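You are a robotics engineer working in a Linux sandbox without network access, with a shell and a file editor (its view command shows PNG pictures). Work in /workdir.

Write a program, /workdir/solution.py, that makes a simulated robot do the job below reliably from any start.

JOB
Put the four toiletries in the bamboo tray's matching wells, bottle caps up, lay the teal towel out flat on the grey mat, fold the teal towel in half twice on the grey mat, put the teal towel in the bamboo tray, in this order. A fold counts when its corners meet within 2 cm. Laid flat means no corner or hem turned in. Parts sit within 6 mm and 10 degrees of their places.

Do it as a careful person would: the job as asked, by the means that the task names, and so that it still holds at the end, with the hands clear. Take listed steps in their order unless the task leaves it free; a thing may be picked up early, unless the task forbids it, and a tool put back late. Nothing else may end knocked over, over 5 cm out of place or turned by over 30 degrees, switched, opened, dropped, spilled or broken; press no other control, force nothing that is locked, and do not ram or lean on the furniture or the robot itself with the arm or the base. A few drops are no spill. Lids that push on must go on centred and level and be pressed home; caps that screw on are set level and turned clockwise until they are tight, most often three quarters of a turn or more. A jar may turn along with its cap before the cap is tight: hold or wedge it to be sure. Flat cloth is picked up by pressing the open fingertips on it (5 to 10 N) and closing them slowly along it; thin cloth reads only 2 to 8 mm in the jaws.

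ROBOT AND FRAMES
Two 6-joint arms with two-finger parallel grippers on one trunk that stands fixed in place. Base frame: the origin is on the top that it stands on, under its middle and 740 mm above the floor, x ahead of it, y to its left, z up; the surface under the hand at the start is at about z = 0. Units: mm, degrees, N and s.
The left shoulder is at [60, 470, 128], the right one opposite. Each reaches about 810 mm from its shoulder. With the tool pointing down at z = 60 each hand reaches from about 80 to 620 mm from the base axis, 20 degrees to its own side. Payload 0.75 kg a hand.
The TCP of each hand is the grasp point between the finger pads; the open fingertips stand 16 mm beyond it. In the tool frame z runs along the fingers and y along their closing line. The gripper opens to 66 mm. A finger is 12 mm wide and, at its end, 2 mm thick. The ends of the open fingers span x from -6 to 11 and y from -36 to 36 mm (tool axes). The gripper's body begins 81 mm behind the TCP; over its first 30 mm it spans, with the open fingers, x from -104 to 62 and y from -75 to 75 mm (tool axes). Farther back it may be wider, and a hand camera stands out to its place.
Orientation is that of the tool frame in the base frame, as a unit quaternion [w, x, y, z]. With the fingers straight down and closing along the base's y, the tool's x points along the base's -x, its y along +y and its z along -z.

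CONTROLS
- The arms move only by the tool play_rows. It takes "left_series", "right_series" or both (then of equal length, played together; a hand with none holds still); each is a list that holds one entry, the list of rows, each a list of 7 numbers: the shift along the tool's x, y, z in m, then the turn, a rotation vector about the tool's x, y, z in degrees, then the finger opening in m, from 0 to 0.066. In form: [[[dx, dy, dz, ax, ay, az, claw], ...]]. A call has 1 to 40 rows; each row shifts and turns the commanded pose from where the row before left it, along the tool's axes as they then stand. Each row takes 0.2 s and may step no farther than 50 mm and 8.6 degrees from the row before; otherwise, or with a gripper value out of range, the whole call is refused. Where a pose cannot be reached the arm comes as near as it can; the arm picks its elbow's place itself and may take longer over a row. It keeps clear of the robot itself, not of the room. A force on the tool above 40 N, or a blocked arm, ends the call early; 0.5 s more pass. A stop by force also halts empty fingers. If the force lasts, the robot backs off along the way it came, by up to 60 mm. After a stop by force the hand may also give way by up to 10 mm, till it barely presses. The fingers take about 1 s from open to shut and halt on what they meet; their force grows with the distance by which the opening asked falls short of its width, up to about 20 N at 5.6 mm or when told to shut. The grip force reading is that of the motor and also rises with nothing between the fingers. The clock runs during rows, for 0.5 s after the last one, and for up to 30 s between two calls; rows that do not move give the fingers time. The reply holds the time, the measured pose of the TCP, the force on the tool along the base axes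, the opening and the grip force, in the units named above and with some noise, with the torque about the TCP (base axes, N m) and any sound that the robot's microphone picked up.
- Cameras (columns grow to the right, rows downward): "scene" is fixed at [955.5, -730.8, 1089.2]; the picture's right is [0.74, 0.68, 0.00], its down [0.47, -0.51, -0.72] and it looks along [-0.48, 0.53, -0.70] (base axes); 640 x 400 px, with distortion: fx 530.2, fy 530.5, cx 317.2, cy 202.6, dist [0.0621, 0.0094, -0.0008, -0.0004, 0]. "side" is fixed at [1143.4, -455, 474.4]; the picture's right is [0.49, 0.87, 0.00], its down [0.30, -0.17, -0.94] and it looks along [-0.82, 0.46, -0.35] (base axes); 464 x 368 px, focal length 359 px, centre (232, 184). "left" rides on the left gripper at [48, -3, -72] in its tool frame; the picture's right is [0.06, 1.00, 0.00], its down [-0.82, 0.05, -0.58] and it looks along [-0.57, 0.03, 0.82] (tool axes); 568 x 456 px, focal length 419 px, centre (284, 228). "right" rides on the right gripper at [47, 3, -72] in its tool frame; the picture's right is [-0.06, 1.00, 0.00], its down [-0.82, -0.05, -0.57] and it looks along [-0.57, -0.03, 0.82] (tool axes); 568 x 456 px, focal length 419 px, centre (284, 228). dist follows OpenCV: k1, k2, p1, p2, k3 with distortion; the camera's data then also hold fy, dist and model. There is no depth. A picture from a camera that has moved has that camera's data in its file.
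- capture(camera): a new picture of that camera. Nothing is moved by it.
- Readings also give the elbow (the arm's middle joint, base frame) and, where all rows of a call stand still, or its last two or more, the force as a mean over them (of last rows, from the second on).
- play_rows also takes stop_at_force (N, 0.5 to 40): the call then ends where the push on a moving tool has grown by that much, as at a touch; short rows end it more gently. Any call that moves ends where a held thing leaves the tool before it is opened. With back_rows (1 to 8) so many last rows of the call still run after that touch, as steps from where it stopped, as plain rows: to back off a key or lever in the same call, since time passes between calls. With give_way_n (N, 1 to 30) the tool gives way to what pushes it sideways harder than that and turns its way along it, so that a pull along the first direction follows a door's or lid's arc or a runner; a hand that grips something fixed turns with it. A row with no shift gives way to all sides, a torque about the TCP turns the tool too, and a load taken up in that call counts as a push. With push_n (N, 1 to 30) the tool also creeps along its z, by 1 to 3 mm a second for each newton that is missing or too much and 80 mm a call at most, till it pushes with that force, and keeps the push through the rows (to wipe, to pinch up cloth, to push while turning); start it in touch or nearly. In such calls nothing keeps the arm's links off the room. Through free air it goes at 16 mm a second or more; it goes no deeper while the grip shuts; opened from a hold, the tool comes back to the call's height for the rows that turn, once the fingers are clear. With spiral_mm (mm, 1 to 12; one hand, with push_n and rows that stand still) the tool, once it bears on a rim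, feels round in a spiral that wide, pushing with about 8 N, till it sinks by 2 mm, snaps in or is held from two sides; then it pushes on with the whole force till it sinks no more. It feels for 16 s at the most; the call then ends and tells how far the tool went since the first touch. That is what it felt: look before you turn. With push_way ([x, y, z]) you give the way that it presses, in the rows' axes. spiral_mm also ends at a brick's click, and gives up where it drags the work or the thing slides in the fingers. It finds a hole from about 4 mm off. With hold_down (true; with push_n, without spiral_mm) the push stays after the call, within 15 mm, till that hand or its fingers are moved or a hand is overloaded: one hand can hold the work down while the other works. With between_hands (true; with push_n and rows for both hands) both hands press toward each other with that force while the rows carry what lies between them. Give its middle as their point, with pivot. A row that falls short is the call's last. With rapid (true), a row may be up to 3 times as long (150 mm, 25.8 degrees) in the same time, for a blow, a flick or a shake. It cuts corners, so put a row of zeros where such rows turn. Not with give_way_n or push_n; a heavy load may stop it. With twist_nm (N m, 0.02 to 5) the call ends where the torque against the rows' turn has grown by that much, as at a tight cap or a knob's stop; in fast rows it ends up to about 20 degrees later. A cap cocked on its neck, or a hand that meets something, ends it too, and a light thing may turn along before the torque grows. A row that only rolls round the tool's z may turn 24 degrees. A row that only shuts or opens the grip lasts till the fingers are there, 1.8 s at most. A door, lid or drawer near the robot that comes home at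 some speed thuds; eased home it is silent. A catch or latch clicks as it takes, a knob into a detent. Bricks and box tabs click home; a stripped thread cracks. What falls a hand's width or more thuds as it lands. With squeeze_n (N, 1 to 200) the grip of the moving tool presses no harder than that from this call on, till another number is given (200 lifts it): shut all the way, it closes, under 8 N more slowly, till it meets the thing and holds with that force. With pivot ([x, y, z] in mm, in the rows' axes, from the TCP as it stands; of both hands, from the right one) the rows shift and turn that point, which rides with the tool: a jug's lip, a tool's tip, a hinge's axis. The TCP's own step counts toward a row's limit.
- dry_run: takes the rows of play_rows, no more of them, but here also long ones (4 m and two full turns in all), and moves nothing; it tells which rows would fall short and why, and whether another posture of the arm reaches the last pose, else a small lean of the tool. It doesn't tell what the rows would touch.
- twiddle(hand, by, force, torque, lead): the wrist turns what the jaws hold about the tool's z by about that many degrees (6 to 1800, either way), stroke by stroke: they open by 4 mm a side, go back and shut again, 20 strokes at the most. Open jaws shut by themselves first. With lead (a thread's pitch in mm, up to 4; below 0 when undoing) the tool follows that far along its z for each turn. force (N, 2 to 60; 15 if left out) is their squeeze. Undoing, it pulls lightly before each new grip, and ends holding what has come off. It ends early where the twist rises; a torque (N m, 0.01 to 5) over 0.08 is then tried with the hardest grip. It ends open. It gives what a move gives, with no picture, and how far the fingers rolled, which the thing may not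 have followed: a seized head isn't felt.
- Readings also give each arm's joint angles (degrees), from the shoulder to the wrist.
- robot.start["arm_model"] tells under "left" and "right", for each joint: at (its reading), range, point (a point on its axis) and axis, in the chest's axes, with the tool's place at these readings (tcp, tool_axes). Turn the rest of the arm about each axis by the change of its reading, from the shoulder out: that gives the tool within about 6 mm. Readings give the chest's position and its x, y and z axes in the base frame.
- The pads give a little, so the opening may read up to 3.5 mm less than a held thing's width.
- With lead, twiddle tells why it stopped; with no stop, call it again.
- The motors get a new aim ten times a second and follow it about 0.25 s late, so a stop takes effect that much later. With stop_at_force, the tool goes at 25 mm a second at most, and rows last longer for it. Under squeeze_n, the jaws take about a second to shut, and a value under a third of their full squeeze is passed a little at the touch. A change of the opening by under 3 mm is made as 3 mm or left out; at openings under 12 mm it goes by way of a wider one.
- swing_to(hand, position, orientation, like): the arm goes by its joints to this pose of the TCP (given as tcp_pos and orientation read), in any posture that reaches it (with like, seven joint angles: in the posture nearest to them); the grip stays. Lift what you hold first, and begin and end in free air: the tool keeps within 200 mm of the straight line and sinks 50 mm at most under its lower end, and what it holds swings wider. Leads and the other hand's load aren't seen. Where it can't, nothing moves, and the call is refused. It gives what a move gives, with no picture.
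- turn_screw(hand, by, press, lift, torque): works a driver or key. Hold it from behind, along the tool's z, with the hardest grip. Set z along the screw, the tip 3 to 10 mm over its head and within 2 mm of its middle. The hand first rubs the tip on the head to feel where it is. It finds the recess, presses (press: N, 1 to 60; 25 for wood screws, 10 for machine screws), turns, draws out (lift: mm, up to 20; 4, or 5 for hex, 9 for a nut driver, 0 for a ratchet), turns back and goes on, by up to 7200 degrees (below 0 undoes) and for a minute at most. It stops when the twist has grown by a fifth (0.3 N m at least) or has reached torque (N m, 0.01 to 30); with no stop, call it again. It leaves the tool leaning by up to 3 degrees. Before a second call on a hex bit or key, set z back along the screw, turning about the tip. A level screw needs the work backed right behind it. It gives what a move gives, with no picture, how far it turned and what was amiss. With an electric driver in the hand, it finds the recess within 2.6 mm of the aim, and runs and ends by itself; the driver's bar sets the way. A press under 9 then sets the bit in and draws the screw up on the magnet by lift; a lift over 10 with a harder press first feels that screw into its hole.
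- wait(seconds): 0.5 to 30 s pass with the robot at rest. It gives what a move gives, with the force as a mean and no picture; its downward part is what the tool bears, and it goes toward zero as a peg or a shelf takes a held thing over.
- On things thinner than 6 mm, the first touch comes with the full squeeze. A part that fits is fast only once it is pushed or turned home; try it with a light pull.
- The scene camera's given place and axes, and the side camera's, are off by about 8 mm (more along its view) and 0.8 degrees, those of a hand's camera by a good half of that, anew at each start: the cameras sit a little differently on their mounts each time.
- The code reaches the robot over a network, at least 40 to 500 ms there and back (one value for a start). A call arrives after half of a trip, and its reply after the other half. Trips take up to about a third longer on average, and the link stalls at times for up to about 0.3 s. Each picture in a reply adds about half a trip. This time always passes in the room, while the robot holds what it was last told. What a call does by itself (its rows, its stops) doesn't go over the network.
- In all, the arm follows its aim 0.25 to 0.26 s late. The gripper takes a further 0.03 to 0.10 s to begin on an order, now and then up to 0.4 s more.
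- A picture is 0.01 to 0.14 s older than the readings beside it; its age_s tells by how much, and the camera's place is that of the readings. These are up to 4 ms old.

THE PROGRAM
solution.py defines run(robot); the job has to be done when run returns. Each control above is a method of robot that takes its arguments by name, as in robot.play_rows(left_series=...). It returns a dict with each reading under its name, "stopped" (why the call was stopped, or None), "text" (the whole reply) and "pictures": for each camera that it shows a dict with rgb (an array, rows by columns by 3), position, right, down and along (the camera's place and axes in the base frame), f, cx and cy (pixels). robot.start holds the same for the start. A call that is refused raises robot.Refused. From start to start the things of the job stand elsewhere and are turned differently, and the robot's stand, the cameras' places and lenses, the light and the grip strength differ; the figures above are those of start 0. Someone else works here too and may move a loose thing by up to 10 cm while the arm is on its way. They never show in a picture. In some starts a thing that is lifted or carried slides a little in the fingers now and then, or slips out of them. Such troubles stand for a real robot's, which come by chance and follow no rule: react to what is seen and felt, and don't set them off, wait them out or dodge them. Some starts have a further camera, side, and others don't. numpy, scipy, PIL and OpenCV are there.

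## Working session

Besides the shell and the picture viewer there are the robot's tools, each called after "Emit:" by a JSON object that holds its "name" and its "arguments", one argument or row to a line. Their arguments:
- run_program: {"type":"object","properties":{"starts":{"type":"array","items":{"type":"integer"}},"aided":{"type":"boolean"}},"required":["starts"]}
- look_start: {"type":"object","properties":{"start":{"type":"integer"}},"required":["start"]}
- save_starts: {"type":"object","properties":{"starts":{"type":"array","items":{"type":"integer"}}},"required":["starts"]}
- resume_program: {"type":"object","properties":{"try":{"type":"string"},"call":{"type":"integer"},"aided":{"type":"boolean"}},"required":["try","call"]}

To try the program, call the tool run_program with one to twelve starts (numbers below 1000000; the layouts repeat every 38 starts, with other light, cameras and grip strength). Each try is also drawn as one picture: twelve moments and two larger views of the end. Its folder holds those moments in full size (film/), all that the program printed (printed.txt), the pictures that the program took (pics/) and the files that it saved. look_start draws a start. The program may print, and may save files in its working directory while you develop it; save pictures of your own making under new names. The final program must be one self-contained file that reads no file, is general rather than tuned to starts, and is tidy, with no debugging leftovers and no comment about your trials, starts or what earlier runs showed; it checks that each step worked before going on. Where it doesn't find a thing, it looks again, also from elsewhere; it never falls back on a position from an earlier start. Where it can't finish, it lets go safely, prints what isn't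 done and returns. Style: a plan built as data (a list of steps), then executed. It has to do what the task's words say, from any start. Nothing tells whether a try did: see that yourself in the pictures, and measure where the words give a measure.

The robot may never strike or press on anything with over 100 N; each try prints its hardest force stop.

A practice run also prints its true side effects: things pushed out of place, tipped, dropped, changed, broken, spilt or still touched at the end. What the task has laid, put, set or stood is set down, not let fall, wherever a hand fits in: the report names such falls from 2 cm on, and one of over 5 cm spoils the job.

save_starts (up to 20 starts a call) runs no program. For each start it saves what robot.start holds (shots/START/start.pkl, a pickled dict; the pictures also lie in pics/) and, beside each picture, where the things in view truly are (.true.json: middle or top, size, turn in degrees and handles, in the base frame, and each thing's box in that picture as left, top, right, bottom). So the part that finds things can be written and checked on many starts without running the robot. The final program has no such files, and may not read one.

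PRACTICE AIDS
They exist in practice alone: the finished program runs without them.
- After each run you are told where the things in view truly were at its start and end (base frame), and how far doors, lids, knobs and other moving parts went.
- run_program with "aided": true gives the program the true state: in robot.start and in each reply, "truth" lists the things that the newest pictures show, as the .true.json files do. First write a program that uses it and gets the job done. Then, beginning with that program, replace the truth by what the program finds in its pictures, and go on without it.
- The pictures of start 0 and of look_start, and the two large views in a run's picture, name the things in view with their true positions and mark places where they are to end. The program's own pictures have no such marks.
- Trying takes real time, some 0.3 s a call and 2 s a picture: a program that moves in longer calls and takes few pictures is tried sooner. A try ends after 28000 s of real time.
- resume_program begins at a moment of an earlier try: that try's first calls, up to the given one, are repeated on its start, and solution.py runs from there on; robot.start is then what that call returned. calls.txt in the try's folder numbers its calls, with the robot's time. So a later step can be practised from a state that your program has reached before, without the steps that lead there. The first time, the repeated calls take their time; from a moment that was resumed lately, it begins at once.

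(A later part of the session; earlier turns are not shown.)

```bash
cd /workdir && cat src/30_view.py src/40_survey.py src/70_see_towel.py
```

```text
# ---------------------------------------------------------------- pictures

FINGER_PIECES = [np.array([[x, y, z] for z, xs, ys in piece for x in xs for y in ys], float) for piece in (
    [(16, (-2, 10), (0, 2)), (-24, (-8, 19), (0, 14)), (-52, (-13, 24), (0, 24))],
    [(-42, (-30, 24), (2, 45)), (-60, (-60, 24), (2, 45))])]


def box_points(low, high, step):
    """Points all over the faces of a box."""
    axes = [np.linspace(a, b, int(np.ceil((b - a) / step)) + 1) for a, b in zip(low, high)]
    points = np.stack(np.meshgrid(*axes), axis=-1).reshape(-1, 3)
    return points[np.any((points == low) | (points == high), axis=1)]


def finger_pieces(gap):
    """The convex pieces of both fingers, in the tool frame."""
    return [(piece + [0, gap / 2, 0]) * [1, side, 1] for side in (-1, 1) for piece in FINGER_PIECES]


BODY_PIECES = [box_points([-104, -75, -111], [62, 75, -81], 19), box_points([26, -24, -100], [74, 24, -54], 16),
               box_points([-45, -45, -240], [45, 45, -111], 45)]


def limb_points(arm):
    """Clouds of points whose hulls hold an arm."""
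    elbow, wrist, _ = arm.links(arm.joints)
    ball = box_points([-55] * 3, [55] * 3, 110)
    return [carry(arm.pose, piece) for piece in finger_pieces(arm.gap) + BODY_PIECES] + [np.r_[ball + elbow, ball + end] for end in (wrist, arm.shoulder)]


def given_camera_pose(picture):
    axes = np.column_stack([picture["right"], picture["down"], picture["along"]])
    return pose(Rotation.from_matrix(axes).as_matrix(), picture["position"])


def sample(image, pixels, order=1):
    return ndimage.map_coordinates(image, [pixels[..., 1], pixels[..., 0]], order=order, mode="nearest")


class View:
    """A picture without lens distortion, its colour measures and the way to its camera's true pose."""

    def __init__(self, rig, camera, picture):
        self.rig, self.camera = rig, camera
        self.arm = rig.arms.get(camera)
        self.given_pose = given_camera_pose(picture)
        self.focal = np.array([picture["f"], picture.get("fy", picture["f"])])
        self.centre = np.array([picture["cx"], picture["cy"]]) - 0.5
        rgb = np.asarray(picture["rgb"], np.float32)
        if "dist" in picture:
            lens = np.array([[self.focal[0], 0, self.centre[0]], [0, self.focal[1], self.centre[1]], [0, 0, 1]])
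            rgb = cv2.undistort(rgb, lens, np.asarray(picture["dist"], float))
        self.rgb = cv2.GaussianBlur(rgb, (0, 0), 0.7)
        red, green, blue = np.moveaxis(self.rgb, 2, 0)
        self.light = self.rgb.mean(axis=2)
        self.yellow = ((red + green) / 2 - blue) / (self.light + 10)
        self.red = (red - green) / (self.light + 10)
        self.size = np.array(self.light.shape[::-1])
        self.tones = np.stack([np.log(self.light + 10), 1.5 * self.yellow, 1.5 * self.red], axis=-1)
        self.paint = {"pink": (self.red > 0.18) & (self.yellow < 0.5 * self.red) & (self.light > 40),
                      "red": (self.red > 0.5) & (self.yellow > 0.4 * self.red) & (self.light > 20),
                      "green": (self.red < -0.25) & (self.yellow > -0.06) & (self.light > 20),
                      "glossy": (self.red < 0.2) & (self.yellow > -0.15) & (self.light > 15),
                      "white": (np.abs(self.red) < 0.18) & (self.yellow < 0.16) & (self.light > 40)}
        self.limbs = [cloud for arm in rig.arms.values() if arm is not self.arm for cloud in limb_points(arm)]
        if self.arm:
            self.joints, self.gap = self.arm.joints.copy(), self.arm.gap

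    def pose_with(self, errors):
        if self.arm:
            return self.arm.true_pose(self.joints, errors) @ self.arm.mount(errors)
        return self.given_pose @ nudge(errors)

    @property
    def pose(self):
        return self.pose_with(self.arm.errors if self.arm else self.rig.scene_error)

    def project(self, points, camera=None):
        local = carry(inverse(self.pose if camera is None else camera), points)
        return local[..., :2] / np.maximum(local[..., 2:], 1.0) * self.focal + self.centre

    def ground(self, pixels, z=0.0):
        """Where the rays of pixels meet the level z."""
        camera = self.pose
        flat = (np.asarray(pixels, float) - self.centre) / self.focal
        rays = np.concatenate([flat, np.ones_like(flat[..., :1])], axis=-1) @ camera[:3, :3].T
        return camera[:3, 3] + rays * ((z - camera[2, 3]) / np.minimum(rays[..., 2:], -1e-3))

    def inside(self, pixels, margin=2):
        return np.all((pixels >= margin) & (pixels <= self.size - 1 - margin), axis=-1)

    def top_view(self, image, low, high, step, z=0.0):
        """A measure of this picture laid out on a level grid: rows run along x, columns along y; nan where unseen."""
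        x, y = np.meshgrid(np.arange(low[0], high[0], step), np.arange(low[1], high[1], step), indexing="ij")
        pixels = self.project(np.stack([x, y, np.full_like(x, z, float)], axis=-1))
        return np.where(self.inside(pixels), sample(image, pixels), np.nan)

    def cover(self, clouds, margin=4):
        """True where the hulls of these clouds of points are in the picture."""
        mask = np.zeros(self.light.shape, np.uint8)
        for cloud in clouds:
            if carry(inverse(self.pose), cloud)[:, 2].min() > 5:
                cv2.fillConvexPoly(mask, cv2.convexHull(np.clip(self.project(cloud), -5000, 5000).round().astype(np.int32)), 1)
        return cv2.dilate(mask, np.ones((2 * margin + 1, 2 * margin + 1))) > 0

    def at(self, image, pixels):
        """The image's values at the nearest pixels."""
        cells = np.clip(np.rint(pixels), 0, self.size - 1).astype(int)
        return image[cells[..., 1], cells[..., 0]]

    @cached_property
    def fingers(self):
        """True where the camera's own fingers hide the room."""
        mask = np.zeros(self.light.shape, np.uint8)
        if self.arm:
            for piece in finger_pieces(self.gap):
                corners = self.project(piece, self.arm.mount())
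                cv2.fillConvexPoly(mask, cv2.convexHull(np.clip(corners, -5000, 5000).round().astype(np.int32)), 1)
        return cv2.dilate(mask, np.ones((9, 9))) > 0

    def find_edges(self, edges, camera, reach, test, hidden=None):
        """Seeks each edge point across its edge, up to reach pixels away, where test(inner, outer) holds.

        Gives the indices of the points found, their pixels and the edges' normals in the picture.
        """
        pixels = self.project(edges.points, camera)
        tangents = self.project(edges.points + 0.5 * edges.tangents, camera) - pixels
        outward = self.project(edges.points + 0.5 * edges.outward, camera) - pixels
        normals = unit(tangents[:, ::-1] * [1, -1])
        normals *= np.where(np.sum(normals * outward, axis=1) < 0, -1, 1)[:, None]
        steps = np.arange(-reach - 3, reach + 3.01, 0.5)
        lines = pixels[:, None] + normals[:, None] * steps[None, :, None]
        usable = self.inside(lines, 1) & (carry(inverse(camera), edges.points)[:, 2:] > 20)
        if hidden is not None:
            usable &= sample(hidden.astype(np.uint8), lines, 0) == 0
        colours = np.stack([sample(image, lines) for image in (self.light, self.yellow, self.red)])
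        count = len(steps) - 12
        inner, outer = (Colour(*colours[:, :, first:first + count]) for first in (1, 11))
        slope = (colours[0, :, 7:7 + count] - colours[0, :, 5:5 + count]) * np.sign(outer.light - inner.light)
        strength = slope * (test(inner, outer) & usable[:, :count] & usable[:, 12:])
        index, best = np.arange(len(pixels)), np.clip(np.argmax(strength, axis=1), 1, count - 2)
        before, peak, after = (slope[index, best + k] for k in (-1, 0, 1))
        found = (strength[index, best] > 3) & (peak >= np.maximum(before, after))
        offset = steps[best + 6] + 0.25 * (before - after) / np.minimum(before - 2 * peak + after, -1e-6)
        return index[found], (pixels + normals * offset[:, None])[found], normals[found]


@dataclass
class Colour:
    light: np.ndarray
    yellow: np.ndarray
    red: np.ndarray


@dataclass
class Edges:
    """Points on the edges of a thing, each with its edge's direction and the way out."""
    points: np.ndarray
    tangents: np.ndarray
    outward: np.ndarray

    def __add__(self, other):
        return Edges(np.r_[self.points, other.points], np.r_[self.tangents, other.tangents], np.r_[self.outward, other.outward])

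    def moved(self, frame):
        return Edges(carry(frame, self.points), self.tangents @ frame[:3, :3].T, self.outward @ frame[:3, :3].T)


def straight_edge(start, end, outward, step):
    start, end = np.array(start, float), np.array(end, float)
    count = max(2, int(length(end - start) / step))
    points = start + (end - start) * ((np.arange(count) + 0.5) / count)[:, None]
    return Edges(points, np.tile(unit(end - start), (count, 1)), np.tile(np.array(outward, float), (count, 1)))


def rectangle_edges(centre, size, step):
    corners = np.add(centre, np.array([[-1, -1, 0], [1, -1, 0], [1, 1, 0], [-1, 1, 0]]) * [size[0] / 2, size[1] / 2, 0])
    sides = [straight_edge(a, b, np.cross(unit(b - a), UP), step) for a, b in zip(corners, np.roll(corners, -1, axis=0))]
    return sum(sides[1:], sides[0])


def circle_edges(centre, radius, count=24):
    outward = np.array([along(angle) for angle in np.arange(count) * 360 / count])
    return Edges(centre + radius * outward, np.cross(UP, outward), outward)


# ---------------------------------------------------------------- the mat, the tray and the arms' errors

MAT_SIZE = np.array([340.0, 470.0])
TRAY_HALF, TRAY_RIM, TRAY_FLOOR = 135.0, 24.0, 6.0
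TOWEL_BAY, TOWEL_BAY_SIZE = np.array([0.0, 31.0, TRAY_RIM]), (258.0, 196.0)
BOTTLE_WELLS = [np.array([-102.5, -101.4, TRAY_RIM]), np.array([-45.2, -101.4, TRAY_RIM])]
CARTON_WELL = np.array([8.7, -101.3, TRAY_RIM])
SOAP_WELL = np.array([84.0, -101.5, TRAY_RIM])
MAT_EDGES = rectangle_edges([0, 0, 0], MAT_SIZE, 6)
TRAY_EDGES = (circle_edges(BOTTLE_WELLS[0], 17) + circle_edges(BOTTLE_WELLS[1], 17) + rectangle_edges(CARTON_WELL, (23, 43), 4)
              + rectangle_edges(SOAP_WELL, (67, 50), 5) + rectangle_edges(TOWEL_BAY, TOWEL_BAY_SIZE, 8))
CLOSE_TRAY_EDGES = (circle_edges(BOTTLE_WELLS[0], 17, 48) + circle_edges(BOTTLE_WELLS[1], 17, 48) + rectangle_edges(CARTON_WELL, (23, 43), 2)
                    + rectangle_edges(SOAP_WELL, (67, 50), 3) + rectangle_edges(TOWEL_BAY, TOWEL_BAY_SIZE, 5))
FINGER_EDGES = (straight_edge([0.5, 33, 16], [8, 33, 16], [0, 0, 1], 1.2) + straight_edge([-1.8, 33, 14], [-6.7, 33, -16], [-1, 0, 0], 3)
                + straight_edge([0.5, -33, 16], [8, -33, 16], [0, 0, 1], 1.2) + straight_edge([-1.8, -33, 14], [-6.7, -33, -16], [-1, 0, 0], 3))
ARM_SPREAD = np.array([1.5, 1, 1, 3, 2, 2] + [3, 3, 3, 0.5, 0.5, 0.5] + [4, 4, 2, 0.3, 0.3, 0.3])
SCENE_SPREAD = np.array([8, 8, 12, 0.8, 0.8, 0.8])
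TABLE_AREA = (100, -800), (800, 800)

# Where the hands look from: x and y from the mat's middle, height, yaw and lean.
HIGH_VIEWS = [{"left": (-120, 270, 280, -20, -15), "right": (-90, -170, 290, -45, -25)},
              {"left": (-60, 340, 220, 60, -25), "right": (-60, -60, 220, 80, 10)}]
LOW_VIEWS = [{"left": (30, 230, 150, 90, 10), "right": (50, -240, 140, 90, 10)},
             {"left": (-170, 220, 140, 45, 10), "right": (-170, -140, 140, 90, -35)},
             {"left": (-170, 340, 140, -45, -35), "right": (-170, 40, 130, 45, 10)},
             {"left": (-60, 230, 140, -45, -15), "right": (-170, -140, 130, 0, 10)},
             {"left": (-170, 140, 130, -90, 10), "right": (-60, -160, 130, -45, 10)}]
ASIDE = {"right": (-90, -300, 250, 0, 0)}


def mat_border(inner, outer):
    return (outer.yellow - inner.yellow > 0.22) & (inner.red > -0.3) & (inner.light > 0.3 * outer.light) & (outer.light > 1.2 * inner.light)


def well_border(inner, outer):
    return (outer.yellow > 0.1) & (inner.yellow > 0.05) & (outer.light > 1.15 * inner.light)


def finger_border(inner, outer):
    return (inner.light < 60) & (outer.light > 1.6 * inner.light + 5)


def best_fit(view, measure, edges, z, yaws, width):
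    """Place and yaw at which a measure rises the most from inside the edges to outside; also that mean rise."""
    step = 3.0
    top = view.top_view(measure, *TABLE_AREA, step, z)
    top = np.nan_to_num(top, nan=np.nanmedian(top)).astype(np.float32)
    half = int(length(edges.points[:, :2]).max() / step) + 5
    best = (-np.inf, None)
    for yaw in yaws:
        turned = edges.moved(flat_pose(0, 0, yaw))
        pattern = np.zeros((2 * half + 1, 2 * half + 1), np.float32)
        for sign in (-1, 1):
            cells = ((turned.points + sign * width * turned.outward)[:, :2] / step).round().astype(int) + half
            np.add.at(pattern, tuple(cells.T), sign / len(cells))
        score = cv2.filter2D(top, -1, pattern, borderType=cv2.BORDER_REPLICATE)
        cell = np.unravel_index(score.argmax(), score.shape)
        best = max(best, (score[cell], [*(TABLE_AREA[0] + step * np.array(cell)), yaw]), key=lambda pair: pair[0])
    return np.array(best[1], float), best[0]


class Survey:
    """Finds the mat and the tray and, from their edges in all pictures together, the errors of arms and cameras."""

    def __init__(self, rig):
        self.rig, self.views = rig, []
        self.mat_place, self.tray_place = np.zeros((2, 3))

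    def measure(self):
        """Looks at the mat and the tray from many sides, first from high up, and fits all errors to what is seen."""
        scene = self.rig.look("scene")
        self.views = [scene]
        self.mat_place = best_fit(scene, np.clip(scene.yellow, -0.15, 0.25), MAT_EDGES, 0, range(-20, 21, 2), 7)[0]
        self.adjust([8, 5, 3], with_tray=False)
        for views, reaches in ((HIGH_VIEWS, [60, 30, 15]), (LOW_VIEWS, [30, 15])):
            for places in views:
                self.go_to(places)
                self.views += [self.rig.look(hand) for hand in HANDS]
            self.adjust(reaches, with_tray=False)
            self.find_tray(scene)
            self.adjust([10, 5, 3, 3])
        self.go_to(ASIDE)

    def go_to(self, places):
        self.rig.move({hand: pose(pointing(yaw, lean), self.mat[:3, 3] + [x, y, z]) for hand, (x, y, z, yaw, lean) in places.items()}, rest=1)

    def is_sound(self):
        """Whether each hand has seen the mat's edges, and the left one the tray's, just where the fit puts them."""
        counts = {("left", "mat"): 0, ("right", "mat"): 0, ("left", "tray"): 0}
        for view in self.views:
            for name, points, _, _ in self.matches(view, 2, True):
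                if (view.camera, name) in counts:
                    counts[view.camera, name] += len(points)
        note("sound", counts)
        return min(counts.values()) > 60

    def find_tray(self, scene):
        wood = np.log(scene.light + 5) * (scene.yellow > 0.1)
        shade = np.where(wood > 0, wood - ndimage.gaussian_filter(wood, 6) / np.maximum(ndimage.gaussian_filter((wood > 0) * 1.0, 6), 0.01), 0)
        self.tray_place = best_fit(scene, np.clip(shade, -0.3, 0.3), TRAY_EDGES, TRAY_RIM, range(-180, 180, 3), 4)[0]

    @property
    def mat(self):
        return flat_pose(*self.mat_place)

    @property
    def tray(self):
        return flat_pose(*self.tray_place)

    def matches(self, view, reach, with_tray):
        """Edge points found in a view, as (frame's name, points in that frame, pixels, normals)."""
        camera, hidden = view.pose, view.fingers
        found = []
        for name, edges, frame, test in [("mat", MAT_EDGES, self.mat, mat_border), ("tray", TRAY_EDGES, self.tray, well_border)][:1 + with_tray]:
            index, pixels, normals = view.find_edges(edges.moved(frame), camera, reach, test, hidden)
            found.append((name, edges.points[index], pixels, normals))
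        if view.arm and view.gap > OPEN - 0.5:
            index, pixels, normals = view.find_edges(FINGER_EDGES, view.arm.mount(), 1.5 * reach, finger_border)
            found.append(("fingers", FINGER_EDGES.points[index], pixels, normals))
        return found

    def adjust(self, reaches, with_tray=True):
        """Matches edges and fits all errors in turn, seeking the edges ever nearer to where they are expected."""
        arms = self.rig.arms
        spread = np.r_[ARM_SPREAD, ARM_SPREAD, SCENE_SPREAD, np.full(6, 1e3)]
        for reach in reaches:
            matched = [(view, self.matches(view, reach if view.arm else min(reach, 3 if self.views[1:] else 8), with_tray)) for view in self.views]

            def misfits(values):
                errors = {"left": values[:18], "right": values[18:36], "scene": values[36:42]}
                frames = {"mat": flat_pose(*values[42:45]), "tray": flat_pose(*values[45:])}
                result = []
                for view, found in matched:
                    camera = view.pose_with(errors[view.camera])
                    for name, points, pixels, normals in found:
                        if name == "fingers":
                            shown = view.project(points, view.arm.mount(errors[view.camera]))
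                        else:
                            shown = view.project(carry(frames[name], points), camera)
                        result.append(np.sum((shown - pixels) * normals, axis=1))
                return np.concatenate(result)

            values = np.r_[arms["left"].errors, arms["right"].errors, self.rig.scene_error, self.mat_place, self.tray_place]
            middle = np.r_[np.zeros(42), values[42:]]
            values, self.misfit, self.info = robust_fit(misfits, values, middle, spread, max(0.6, reach / 5))
            arms["left"].errors, arms["right"].errors, self.rig.scene_error, self.mat_place, self.tray_place = np.split(values, [18, 36, 42, 45])


def robust_fit(misfits, values, middle, spread, scale, rounds=2):
    """Gauss-Newton fit that discounts misfits beyond scale and holds the values near their middle."""
    for _ in range(rounds):
        base = misfits(values)
        slopes = np.column_stack([(misfits(values + 0.01 * axis) - base) / 0.01 for axis in np.eye(len(values))])
        step = np.zeros(len(values))
        for _ in range(8):
            weights = 1 / (1 + ((base + slopes @ step) / scale) ** 2) / (2 * scale) ** 2
            information = slopes.T @ (slopes * weights[:, None]) + np.diag(spread ** -2.0)
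            step = -np.linalg.solve(information, slopes.T @ (weights * base) + (values - middle) / spread ** 2)
        values = values + step
    return values, misfits(values), information


# ---------------------------------------------------------------- the towel in pictures

TOWEL_SIZE = np.array([283.0, 418.0])
LAYER = 4.0
CELL = 2.0
TEAL = 0.28


@dataclass(eq=False)
class Corner:
    """A convex corner of an outline: where its two edges meet, their directions from there, and how far short the cloth ends."""
    point: np.ndarray
    edges: np.ndarray
    blunt: float

    @property
    def inward(self):
        return unit(self.edges.sum(axis=0))

    @property
    def angle(self):
        return np.degrees(np.arccos(np.clip(self.edges[0] @ self.edges[1], -1, 1)))

    @property
    def square(self):
        return 75 < self.angle < 107 and self.blunt < 8


def tealness(view):
    return -view.red * (view.yellow < 0.1)


class Outline:
    """The outline of the towel on a level, as far as all of some views agree on it."""

    def __init__(self, views, z=LAYER / 2, things=()):
        layers, self.shades = [], []
        for view in views:
            hidden = view.fingers | view.cover(view.limbs + [carry(thing.pose, thing.outline()) for thing in things])
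            teal = tealness(view)
            layers.append(view.top_view(np.where(hidden & (teal < 0.45), np.nan, teal), *TABLE_AREA, CELL, z))
            if view.arm:
                self.shades.append((view, np.where(hidden, np.nan, np.log(view.light + 10))))
        teal = np.fmin.reduce(layers)
        nearest = ndimage.distance_transform_edt(np.isnan(teal), return_distances=False, return_indices=True)
        mask = cv2.morphologyEx((teal[tuple(nearest)] > TEAL).astype(np.uint8), cv2.MORPH_CLOSE, np.ones((3, 3)))
        ring = max(cv2.findContours(mask, cv2.RETR_EXTERNAL, cv2.CHAIN_APPROX_NONE)[0], key=cv2.contourArea, default=np.zeros((1, 1, 2), np.int32))
        self.open = cv2.contourArea(ring) * CELL ** 2 / TOWEL_SIZE.prod()  # its area, as a share of the towel's
        if self.open < 0.035:
            raise Failed("the towel is not in sight")
        cells = ndimage.gaussian_filter1d(ring[:, 0, ::-1].astype(float), 0.8, axis=0, mode="wrap")
        run = np.r_[0, np.cumsum(length(np.roll(cells, -1, axis=0) - cells))]
        cells = np.column_stack([np.interp(np.arange(0, run[-1]), run[:-1], column, period=run[-1]) for column in cells.T])
        self.points = np.column_stack([TABLE_AREA[0] + CELL * cells, np.zeros(len(cells))])
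        self.seen = sample(ndimage.binary_dilation(np.isnan(teal)) * 1.0, cells[:, ::-1]) < 0.5
        moments = cv2.moments(self.points[:, :2].astype(np.float32))
        self.middle = np.array([moments["m10"], moments["m01"], 0]) / moments["m00"]

    def depth(self, point):
        """How far inside the outline a point lies."""
        return cv2.pointPolygonTest(self.points[:, :2].astype(np.float32), (float(point[0]), float(point[1])), True)

    def corner_at(self, index, reach):
        """The corner that the outline makes within a reach to either side of one of its points."""
        sides = [self.points.take(index + way * np.arange(4, int(reach / CELL)), axis=0, mode="wrap") for way in (-1, 1)]
        edges = np.array([unit(np.polyfit(np.arange(len(side)), side, 1)[0]) for side in sides])
        middles = [side.mean(axis=0) for side in sides]
        point = middles[0] + edges[0] * np.linalg.lstsq((edges * [[1], [-1]]).T, middles[1] - middles[0], rcond=0.05)[0][0]
        blunt = max(0.0, -self.depth(point))
        return Corner(point if blunt < 6 else self.points[index], edges, blunt)

    def corners(self, reach=45.0, widest=130.0):
        """All corners that were in sight, the sharpest first."""
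        span = int(0.6 * reach / CELL)
        before, after = (unit(np.roll(self.points, way * span, axis=0) - self.points) for way in (1, -1))
        angles = np.degrees(np.arctan2(np.cross(after, before)[:, 2], np.sum(before * after, axis=1))) % 360
        peaks = np.flatnonzero((angles == ndimage.minimum_filter1d(angles, 2 * span + 1, mode="wrap")) & (angles < widest) & self.seen)
        return sorted((self.corner_at(index, reach) for index in peaks), key=lambda corner: corner.angle)

    def corner_near(self, point, reach=45.0):
        """The square corner that lies nearest to a point; the point itself if none shows there."""
        near = [corner.point for corner in self.corners(reach) if corner.square and length((corner.point - point)[:2]) < 35]
        return min(near, key=lambda found: length(found - point), default=point)

    def hem(self, corner, way, distance):
        """The point of the outline at a distance from a corner, along the edge that runs most nearly some way, and the direction into the cloth."""
        edge = max(corner.edges, key=lambda edge: edge @ way)
        return self.points[np.argmin(length(self.points - corner.point - distance * edge))], unit(corner.inward - corner.inward @ edge * edge)

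    def quad(self):
        """The near right, far right, far left and near left corner, if it is four-sided; also how far it strays from their sides."""
        box = cv2.boxPoints(cv2.minAreaRect(self.points[:, :2].astype(np.float32)))
        box = sorted(box, key=lambda point: heading(point - box.mean(axis=0)))
        corners = [self.corner_at(np.argmin(length(self.points[:, :2] - point)), 60) for point in box]
        polygon = np.float32([corner.point[:2] for corner in corners])
        return corners, max(abs(cv2.pointPolygonTest(polygon, point[:2].tolist(), True)) for point in self.points[self.seen])

    def is_oblong(self, depth, width, stray, skew):
        """Whether it has four square corners and straight sides, with lengths along x and along y within these ranges."""
        corners, strays = self.quad()
        sides = [length(corners[k].point - corners[k - 1].point) for k in range(4)]
        note("oblong?", np.array(sides), strays, [round(corner.angle) for corner in corners], np.array([corner.blunt for corner in corners]), self.open) if strays < 30 else 0
        return (strays < stray and all(abs(corner.angle - 91) < skew and corner.blunt < skew / 2 for corner in corners)
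                and all(low < side < high for side, (low, high) in zip(sides, (width, depth, width, depth))))

    def lies_within(self, frame, size):
        return np.all(np.abs(carry(inverse(frame), self.points)[:, :2]) < np.divide(size, 2))

    def edge_share(self, a, b):
        """Along how much of the way between two points an edge shows: the outline, or the shadow that a layer casts on the next."""
        ahead, aside = np.meshgrid(np.arange(25, length(b - a) - 25, 3.0), np.arange(-36, 36.5, 1.0), indexing="ij")
        strip = a + ahead[..., None] * unit(b - a) + aside[..., None] * np.cross(UP, unit(b - a))
        strength = np.exp(-(KDTree(self.points).query(strip)[0] / 4) ** 2)
        for view, shade in self.shades:
            pixels = view.project(strip + UP * 2 * LAYER)
            band = np.where(view.inside(pixels), sample(shade, pixels), np.nan)
            dip = np.minimum(np.roll(band, 5, axis=1), np.roll(band, -5, axis=1)) - band
            strength = np.fmax(strength, np.clip(dip / 0.08, 0, 1))
        best = np.where(np.abs(aside[0]) < 14, 0.0, -np.inf)
        for row in strength:
            best = ndimage.maximum_filter1d(best, 3) + row
        return best[np.abs(aside[0]) < 14].max() / len(strength)
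```

```bash
cd /workdir && cat src/50_things.py src/55_see_things.py
```

```text
# ---------------------------------------------------------------- toiletries: shapes and grasps

def rounded_box(size, radius):
    """Points on the corners of a box with rounded edges that stands on the origin."""
    ball = np.array([along(yaw) * np.cos(tilt) + UP * np.sin(tilt) for yaw in range(0, 360, 30) for tilt in np.radians(range(-90, 91, 30))])
    corners = np.array(list(itertools.product((-1, 1), repeat=3))) * (np.array(size) / 2 - radius) + UP * size[2] / 2
    return (corners[:, None] + radius * ball).reshape(-1, 3)


def rings(*profile):
    return np.array([radius * along(yaw) + UP * z for radius, z in profile for yaw in range(0, 360, 10)])


@dataclass(frozen=True, eq=False)
class Kind:
    """A toiletry. Its own frame lies in the middle of its foot and has the tray's axes when it stands in its well."""
    name: str
    size: tuple
    parts: list  # convex parts, each in front of the next: (points, colours)
    badge: tuple  # the colour that gives it away, and how high that is
    wells: list
    floor: float
    grip_height: float
    grip_yaws: tuple
    round: bool = False


SOAP = Kind("soap", (62.0, 46.0, 22.0), [(rounded_box((62, 46, 22), 2.5), ["pink"])], ("pink", 18.0), [SOAP_WELL], 16.0, 11.0, (0, 180))
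CARTON = Kind("toothpaste", (20.0, 40.0, 75.0), [(rounded_box((20, 40, 0.2), 0.1) + UP * 74.8, ["white"]),
                                                  (rounded_box((20, 40, 75), 0.8), ["white", "red"])], ("red", 68.0),
              [CARTON_WELL], TRAY_FLOOR, 38.0, (0, 90, 180, 270))
BOTTLE = Kind("shampoo", (30.0, 30.0, 78.0), [(rings((9.6, 62.5), (9.6, 77.2), (8.8, 78)), ["white"]),
                                               (rings((14.5, 0), (15, 0.5), (15, 54.8), (10, 62.5)), ["glossy"])], ("green", 38.0),
              BOTTLE_WELLS, TRAY_FLOOR, 32.0, tuple(range(0, 360, 15)), round=True)
KINDS = (BOTTLE, SOAP, CARTON)
WALL_BEYOND_TRAY = 285.0
FINGER_ROOM = 9.0
FINGER_POINTS = np.array([piece[i] + share * (piece[j] - piece[i]) for piece in FINGER_PIECES for share in np.linspace(0, 1, 6)
                          for i in range(len(piece) - 4) for j in range(i // 4 * 4 + 4, i // 4 * 4 + 8)])
BODY_POINTS = np.concatenate(BODY_PIECES)


def hand_points(opening):
    """Points on the outside of a hand, in its tool frame."""
    finger = FINGER_POINTS + [0, opening / 2, 0]
    return np.r_[finger, finger * [1, -1, 1], BODY_POINTS]


@dataclass(eq=False)
class Thing:
    kind: Kind
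    pose: np.ndarray

    @property
    def middle(self):
        return carry(self.pose, [0, 0, self.kind.size[2] / 2])

    @property
    def upright(self):
        return self.pose[2, 2] > np.cos(np.radians(8))

    def resting(self, level=0.0):
        """The same thing, raised or lowered to touch a level."""
        lowest = min(carry(self.pose, points)[:, 2].min() for points, _ in self.kind.parts)
        return Thing(self.kind, shifted(self.pose, UP * (level - lowest)))

    def outline(self):
        """Points on its outside, in its own frame."""
        x, y, z = self.kind.size
        points = box_points([-x / 2, -y / 2, 0], [x / 2, y / 2, z], 10)
        if self.kind.round:
            points[:, :2] *= np.minimum(1, x / 2 / np.maximum(length(points[:, :2]), 1))[:, None]
        return points

    def distance(self, points):
        half = np.array(self.kind.size) / 2
        local = np.abs(carry(inverse(self.pose), points) - [0, 0, half[2]])
        if self.kind.round:
            local[..., 0], local[..., 1] = length(local[..., :2]), 0
        return length(np.maximum(local - half, 0)) + np.minimum((local - half).max(axis=-1), 0)

    def width(self, tool):
        """Its width along a tool's closing line."""
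        line = np.abs(self.pose[:3, :3].T @ tool[:3, 1])
        return self.kind.size[0] + line[2] * self.kind.size[2] / 2 if self.kind.round else float(line @ self.kind.size)


def clearance(points, things, tray):
    """The least distance of points from the things, the tray and the wall; negative under the table's top."""
    local = carry(inverse(tray), points)
    over_rim = np.maximum(local[:, 2] - TRAY_RIM, 0)
    outside = length(np.maximum(np.abs(local[:, :2]) - TRAY_HALF, 0))
    in_bay = np.maximum(np.min(np.array(TOWEL_BAY_SIZE) / 2 - np.abs(local[:, :2] - TOWEL_BAY[:2]), axis=1), 0)
    over_floor = local[:, 2] - TRAY_FLOOR * (outside == 0)
    return min([np.hypot(outside + in_bay, over_rim).min(), 3 * over_floor.min(), tray[1, 3] + WALL_BEYOND_TRAY - points[:, 1].max()]
               + [thing.distance(points).min() for thing in things])


# ---------------------------------------------------------------- toiletries in pictures

@dataclass
class Contour:
    """A stretch of a thing's outline in one view: points in the thing's frame, the way out in the picture, the colour inside."""
    view: View
    points: np.ndarray
    normals: np.ndarray
    paint: np.ndarray
    hidden: np.ndarray

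    def contrast(self, pixels, width):
        """How well edges at these pixels fit the thing, from 0 to 1, and whether they can be seen."""
        inner, outer = pixels - width * self.normals, pixels + width * self.normals
        step = length(self.view.at(self.view.tones, inner) - self.view.at(self.view.tones, outer))
        seen = self.view.inside(outer, 0) & ~self.view.at(self.hidden, pixels)
        return np.minimum(step / 0.3, 1) * self.view.at(self.paint, inner) * seen, seen

    def edges(self, frame, reach):
        """The sharpest edge across each point: the indices of the points that have one, and its pixels."""
        pixels = self.view.project(carry(frame, self.points))
        steps = np.arange(-reach - 1.5, reach + 1.51, 0.5)
        lines = pixels + self.normals * steps[:, None, None]
        tones = np.stack([sample(self.view.tones[..., k], lines) for k in range(3)], axis=-1)
        slope = length(tones[4:] - tones[:-4])
        fitting = self.contrast(lines[3:-3], 2.5)[0] > 0.25
        peaks = slope[1:-1] * fitting * (slope[1:-1] >= np.maximum(slope[:-2], slope[2:]))
        best = np.argmax(np.minimum(peaks, 0.25) / (1 + (steps[3:-3, None] / reach) ** 2), axis=0)
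        index = np.arange(len(pixels))
        before, peak, after = (slope[best + k, index] for k in range(3))
        offset = steps[best + 3] + 0.25 * (before - after) / np.minimum(before - 2 * peak + after, -1e-6)
        found = peaks[best, index] > 0.06
        return index[found], (pixels + self.normals * offset[:, None])[found]


def contours(kind, frame, view, others=(), count=60):
    """The outlines of a thing's parts in a view, leaving out what a part in front or another thing covers."""
    camera = view.pose
    if carry(inverse(camera), frame[:3, 3])[2] < 20:
        return []
    nearer = [thing for thing in others if length(thing.middle - camera[:3, 3]) < length(Thing(kind, frame).middle - camera[:3, 3])]
    aside = np.abs(carry(view.arm.mount() @ inverse(camera) @ frame, kind.parts[-1][0])[:, 1]).max() > view.gap / 2 + 6
    hidden = view.fingers & aside | view.cover([carry(thing.pose, thing.outline()) for thing in nearer])
    sunk = abs(frame[2, 3] - kind.floor) < 3.5 and frame[2, 2] > 0.98
    result, front = [], None
    from_above = carry(inverse(frame), camera[:3, 3])[2] > kind.size[2] + 10
    for points, colours in kind.parts if from_above or kind.round else kind.parts[-1:]:
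        pixels = view.project(carry(frame, points), camera).astype(np.float32)
        ring = cv2.convexHull(pixels, returnPoints=False)[:, 0]
        ring = np.r_[ring, ring[0]]
        sides = np.diff(pixels[ring], axis=0)
        run = np.r_[0, np.cumsum(length(sides))]
        marks = (np.arange(count) + 0.5) / count * run[-1]
        spots = np.column_stack([np.interp(marks, run, column) for column in points[ring].T])
        normals = unit(sides[np.searchsorted(run, marks) - 1, ::-1] * [1, -1])
        shown = np.array([front is None or cv2.pointPolygonTest(front, pixel.tolist(), True) < -3 for pixel in view.project(carry(frame, spots), camera)])
        if sunk:
            shown &= carry(frame, spots)[:, 2] > TRAY_RIM
        result.append(Contour(view, spots[shown], normals[shown], np.any([view.paint[colour] for colour in colours], axis=0), hidden))
        front = pixels[ring]
    return result


def match(kind, frame, views, shifts, width, others=()):
    """For each shift of a thing, the share of its outline that the views bear out, less when little of it is in sight."""
    total, seen = np.zeros(len(shifts)), np.zeros(len(shifts))
    for view in views:
        for contour in contours(kind, frame, view, others):
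            fit, sight = contour.contrast(view.project(carry(frame, contour.points) + shifts[:, None]), width)
            total, seen = total + fit.sum(axis=1), seen + sight.sum(axis=1)
    return total / np.maximum(seen, 20 + 20 * len(kind.parts))


def search(kind, frames, axes, reach, views, width, others=()):
    """The poses, each at its best shift along two axes by up to reach, with the best one first."""
    nearest = min(length(view.pose[:3, 3] - Thing(kind, frames[0]).middle) / view.focal[0] for view in views)
    steps = np.linspace(-reach, reach, 2 * int(reach / (1.1 * width * nearest)) + 3)
    shifts = np.stack(np.meshgrid(steps, steps), axis=-1).reshape(-1, 2) @ axes
    scores = np.array([match(kind, frame, views, shifts, width, others) for frame in frames])
    return [shifted(frames[k], shifts[scores[k].argmax()]) for k in np.argsort(-scores.max(axis=1))]


def refine(kind, frame, axes, spread, views, others=(), reaches=(6, 3, 2)):
    """Fits a thing's pose to the edges in the views; spread tells how far it may shift and turn along the axes.

    Gives the pose and the share of its outline that is borne out.
    """
    pivot = pose(axes, Thing(kind, frame).middle)

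    def placed(values):
        return pivot @ nudge(values) @ inverse(pivot) @ frame

    values = np.zeros(6)
    for reach in reaches:
        found = [(contour, *contour.edges(placed(values), reach)) for view in views for contour in contours(kind, placed(values), view, others)]

        def misfits(values):
            return np.concatenate([np.zeros(0)] + [
                np.sum((contour.view.project(carry(placed(values), contour.points[index])) - pixels) * contour.normals[index], axis=1)
                for contour, index, pixels in found])

        values = robust_fit(misfits, values, np.zeros(6), np.array(spread, float), max(0.7, reach / 4))[0]
    return placed(values), match(kind, placed(values), views, np.zeros((1, 3)), 2.0, others)[0]


def resting_poses(kind, place, fallen):
    """The ways in which a thing may stand at a place or, if it has fallen, lie or lean there."""
    if not fallen:
        return [pose(spin(2, np.radians(yaw)), place) for yaw in range(0, 1 if kind.round else 180, 10)]
    frames = []
    for axis, tilt in itertools.product(range(2 - kind.round), np.radians([18, 36, 54, 72, 90] + [105] * kind.round)):
        tipped = Thing(kind, pose(spin(axis, tilt), np.zeros(3))).resting(place[2])
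        frames += [flat_pose(*place[:2], yaw) @ shifted(tipped.pose, -at_height(tipped.middle, 0)) for yaw in range(0, 360, 15)]
    return frames


def locate(kind, frames, reach, views, others=(), width=3.0):
    """A resting thing near one of some poses, and how well the views bear it out."""
    results = []
    for frame in search(kind, frames, np.eye(3)[:2], reach, views, width, others)[:1 + len(frames) // 40]:
        if frame[2, 2] > 0.999:
            spread = [10, 10, 0.7, 0.3, 0.3, 0.01 if kind.round else 10]
        else:
            spread = [10, 10, 6, 10, 10, 10] if len(views) > 1 else [10, 10, 2, 3, 3, 10]
        results.append(refine(kind, frame, np.eye(3), spread, views, others, (2 * width, width, 3, 2)))
    frame, score = max(results, key=lambda pair: pair[1])
    if kind is CARTON and frame[2, 2] < 0.5:
        frame = max((frame, frame @ pose(spin(0, np.pi), UP * kind.size[2])), key=lambda option: band_seen(option, views))
    return Thing(kind, frame), score


def band_seen(frame, views):
    """How much red the views show round the top end of the carton."""
    band = carry(frame, [[x, y, CARTON.badge[1]] for x in (-10, 10) for y in (-12, 0, 12)])
    return sum(view.at(view.paint["red"], view.project(band)).sum() for view in views)


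def badges(kind, view, fallen, known):
    """Places on the table where a view shows the colour of a kind of thing, other than on the known things."""
    colour, height = kind.badge[0], min(kind.size) if fallen else kind.badge[1]
    covered = view.cover([carry(thing.pose, thing.outline()) for thing in known])
    mask = cv2.morphologyEx((view.paint[colour] & ~view.fingers & ~covered).astype(np.uint8), cv2.MORPH_OPEN, np.ones((3, 3)))
    count, labels, stats, centres = cv2.connectedComponentsWithStats(cv2.morphologyEx(mask, cv2.MORPH_CLOSE, np.ones((15, 15))))
    places = [view.ground(centres[k], height) for k in range(1, count)]
    return [at_height(place, 0) for place, area in zip(places, stats[1:, cv2.CC_STAT_AREA])
            if 40 < area * (length(place - view.pose[:3, 3]) / view.focal[0]) ** 2 < 8000]


def white_posts(views, known):
    """Places where the views show something white and as tall as the carton standing: its band shows only from two sides."""
    step, votes = 5.0, 0
    for view in views:
        hidden = view.fingers | view.cover([carry(thing.pose, thing.outline()) for thing in known])
        bright = view.light > 0.9 * np.median(np.r_[view.light[view.yellow > 0.15], 100])
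        foot, top = (view.top_view(np.where(hidden, np.nan, paint), *TABLE_AREA, step, z)
                     for paint, z in ((view.paint["white"], 8), (view.paint["white"] & bright, CARTON.size[2])))
        votes = votes + np.nan_to_num(np.minimum(foot, top) - 0.5)
    labels, count = ndimage.label(votes > 0.4)
    cells = [np.argwhere(labels == k + 1) for k in range(count)]
    return [at_height(TABLE_AREA[0] + step * group.mean(axis=0), 0) for group in cells if 300 < len(group) * step ** 2 < 2500]


def sight_tray(tray, views, things, spread, reaches):
    """Fits the tray's place, height and yaw to the edges of its wells; also gives the number of edge points that agree."""
    hidden = [view.fingers | view.cover([carry(thing.pose, points) for thing in things for points, _ in thing.kind.parts]) for view in views]
    pivot = pose(np.eye(3), carry(tray, CARTON_WELL))

    def placed(values):
        return pivot @ pose(spin(2, np.radians(values[3])), values[:3]) @ inverse(pivot) @ tray

    values = np.zeros(4)
    for reach in reaches:
        found = [view.find_edges(CLOSE_TRAY_EDGES.moved(placed(values)), view.pose, reach, well_border, mask) for view, mask in zip(views, hidden)]

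        def misfits(values):
            return np.concatenate([np.sum((view.project(carry(placed(values), CLOSE_TRAY_EDGES.points[index])) - pixels) * normals, axis=1)
                                   for view, (index, pixels, normals) in zip(views, found)])

        values, misfit, _ = robust_fit(misfits, values, np.zeros(4), np.array(spread, float), max(0.7, reach / 5))
    return placed(values), int(np.sum(np.abs(misfit) < 1.5))
```

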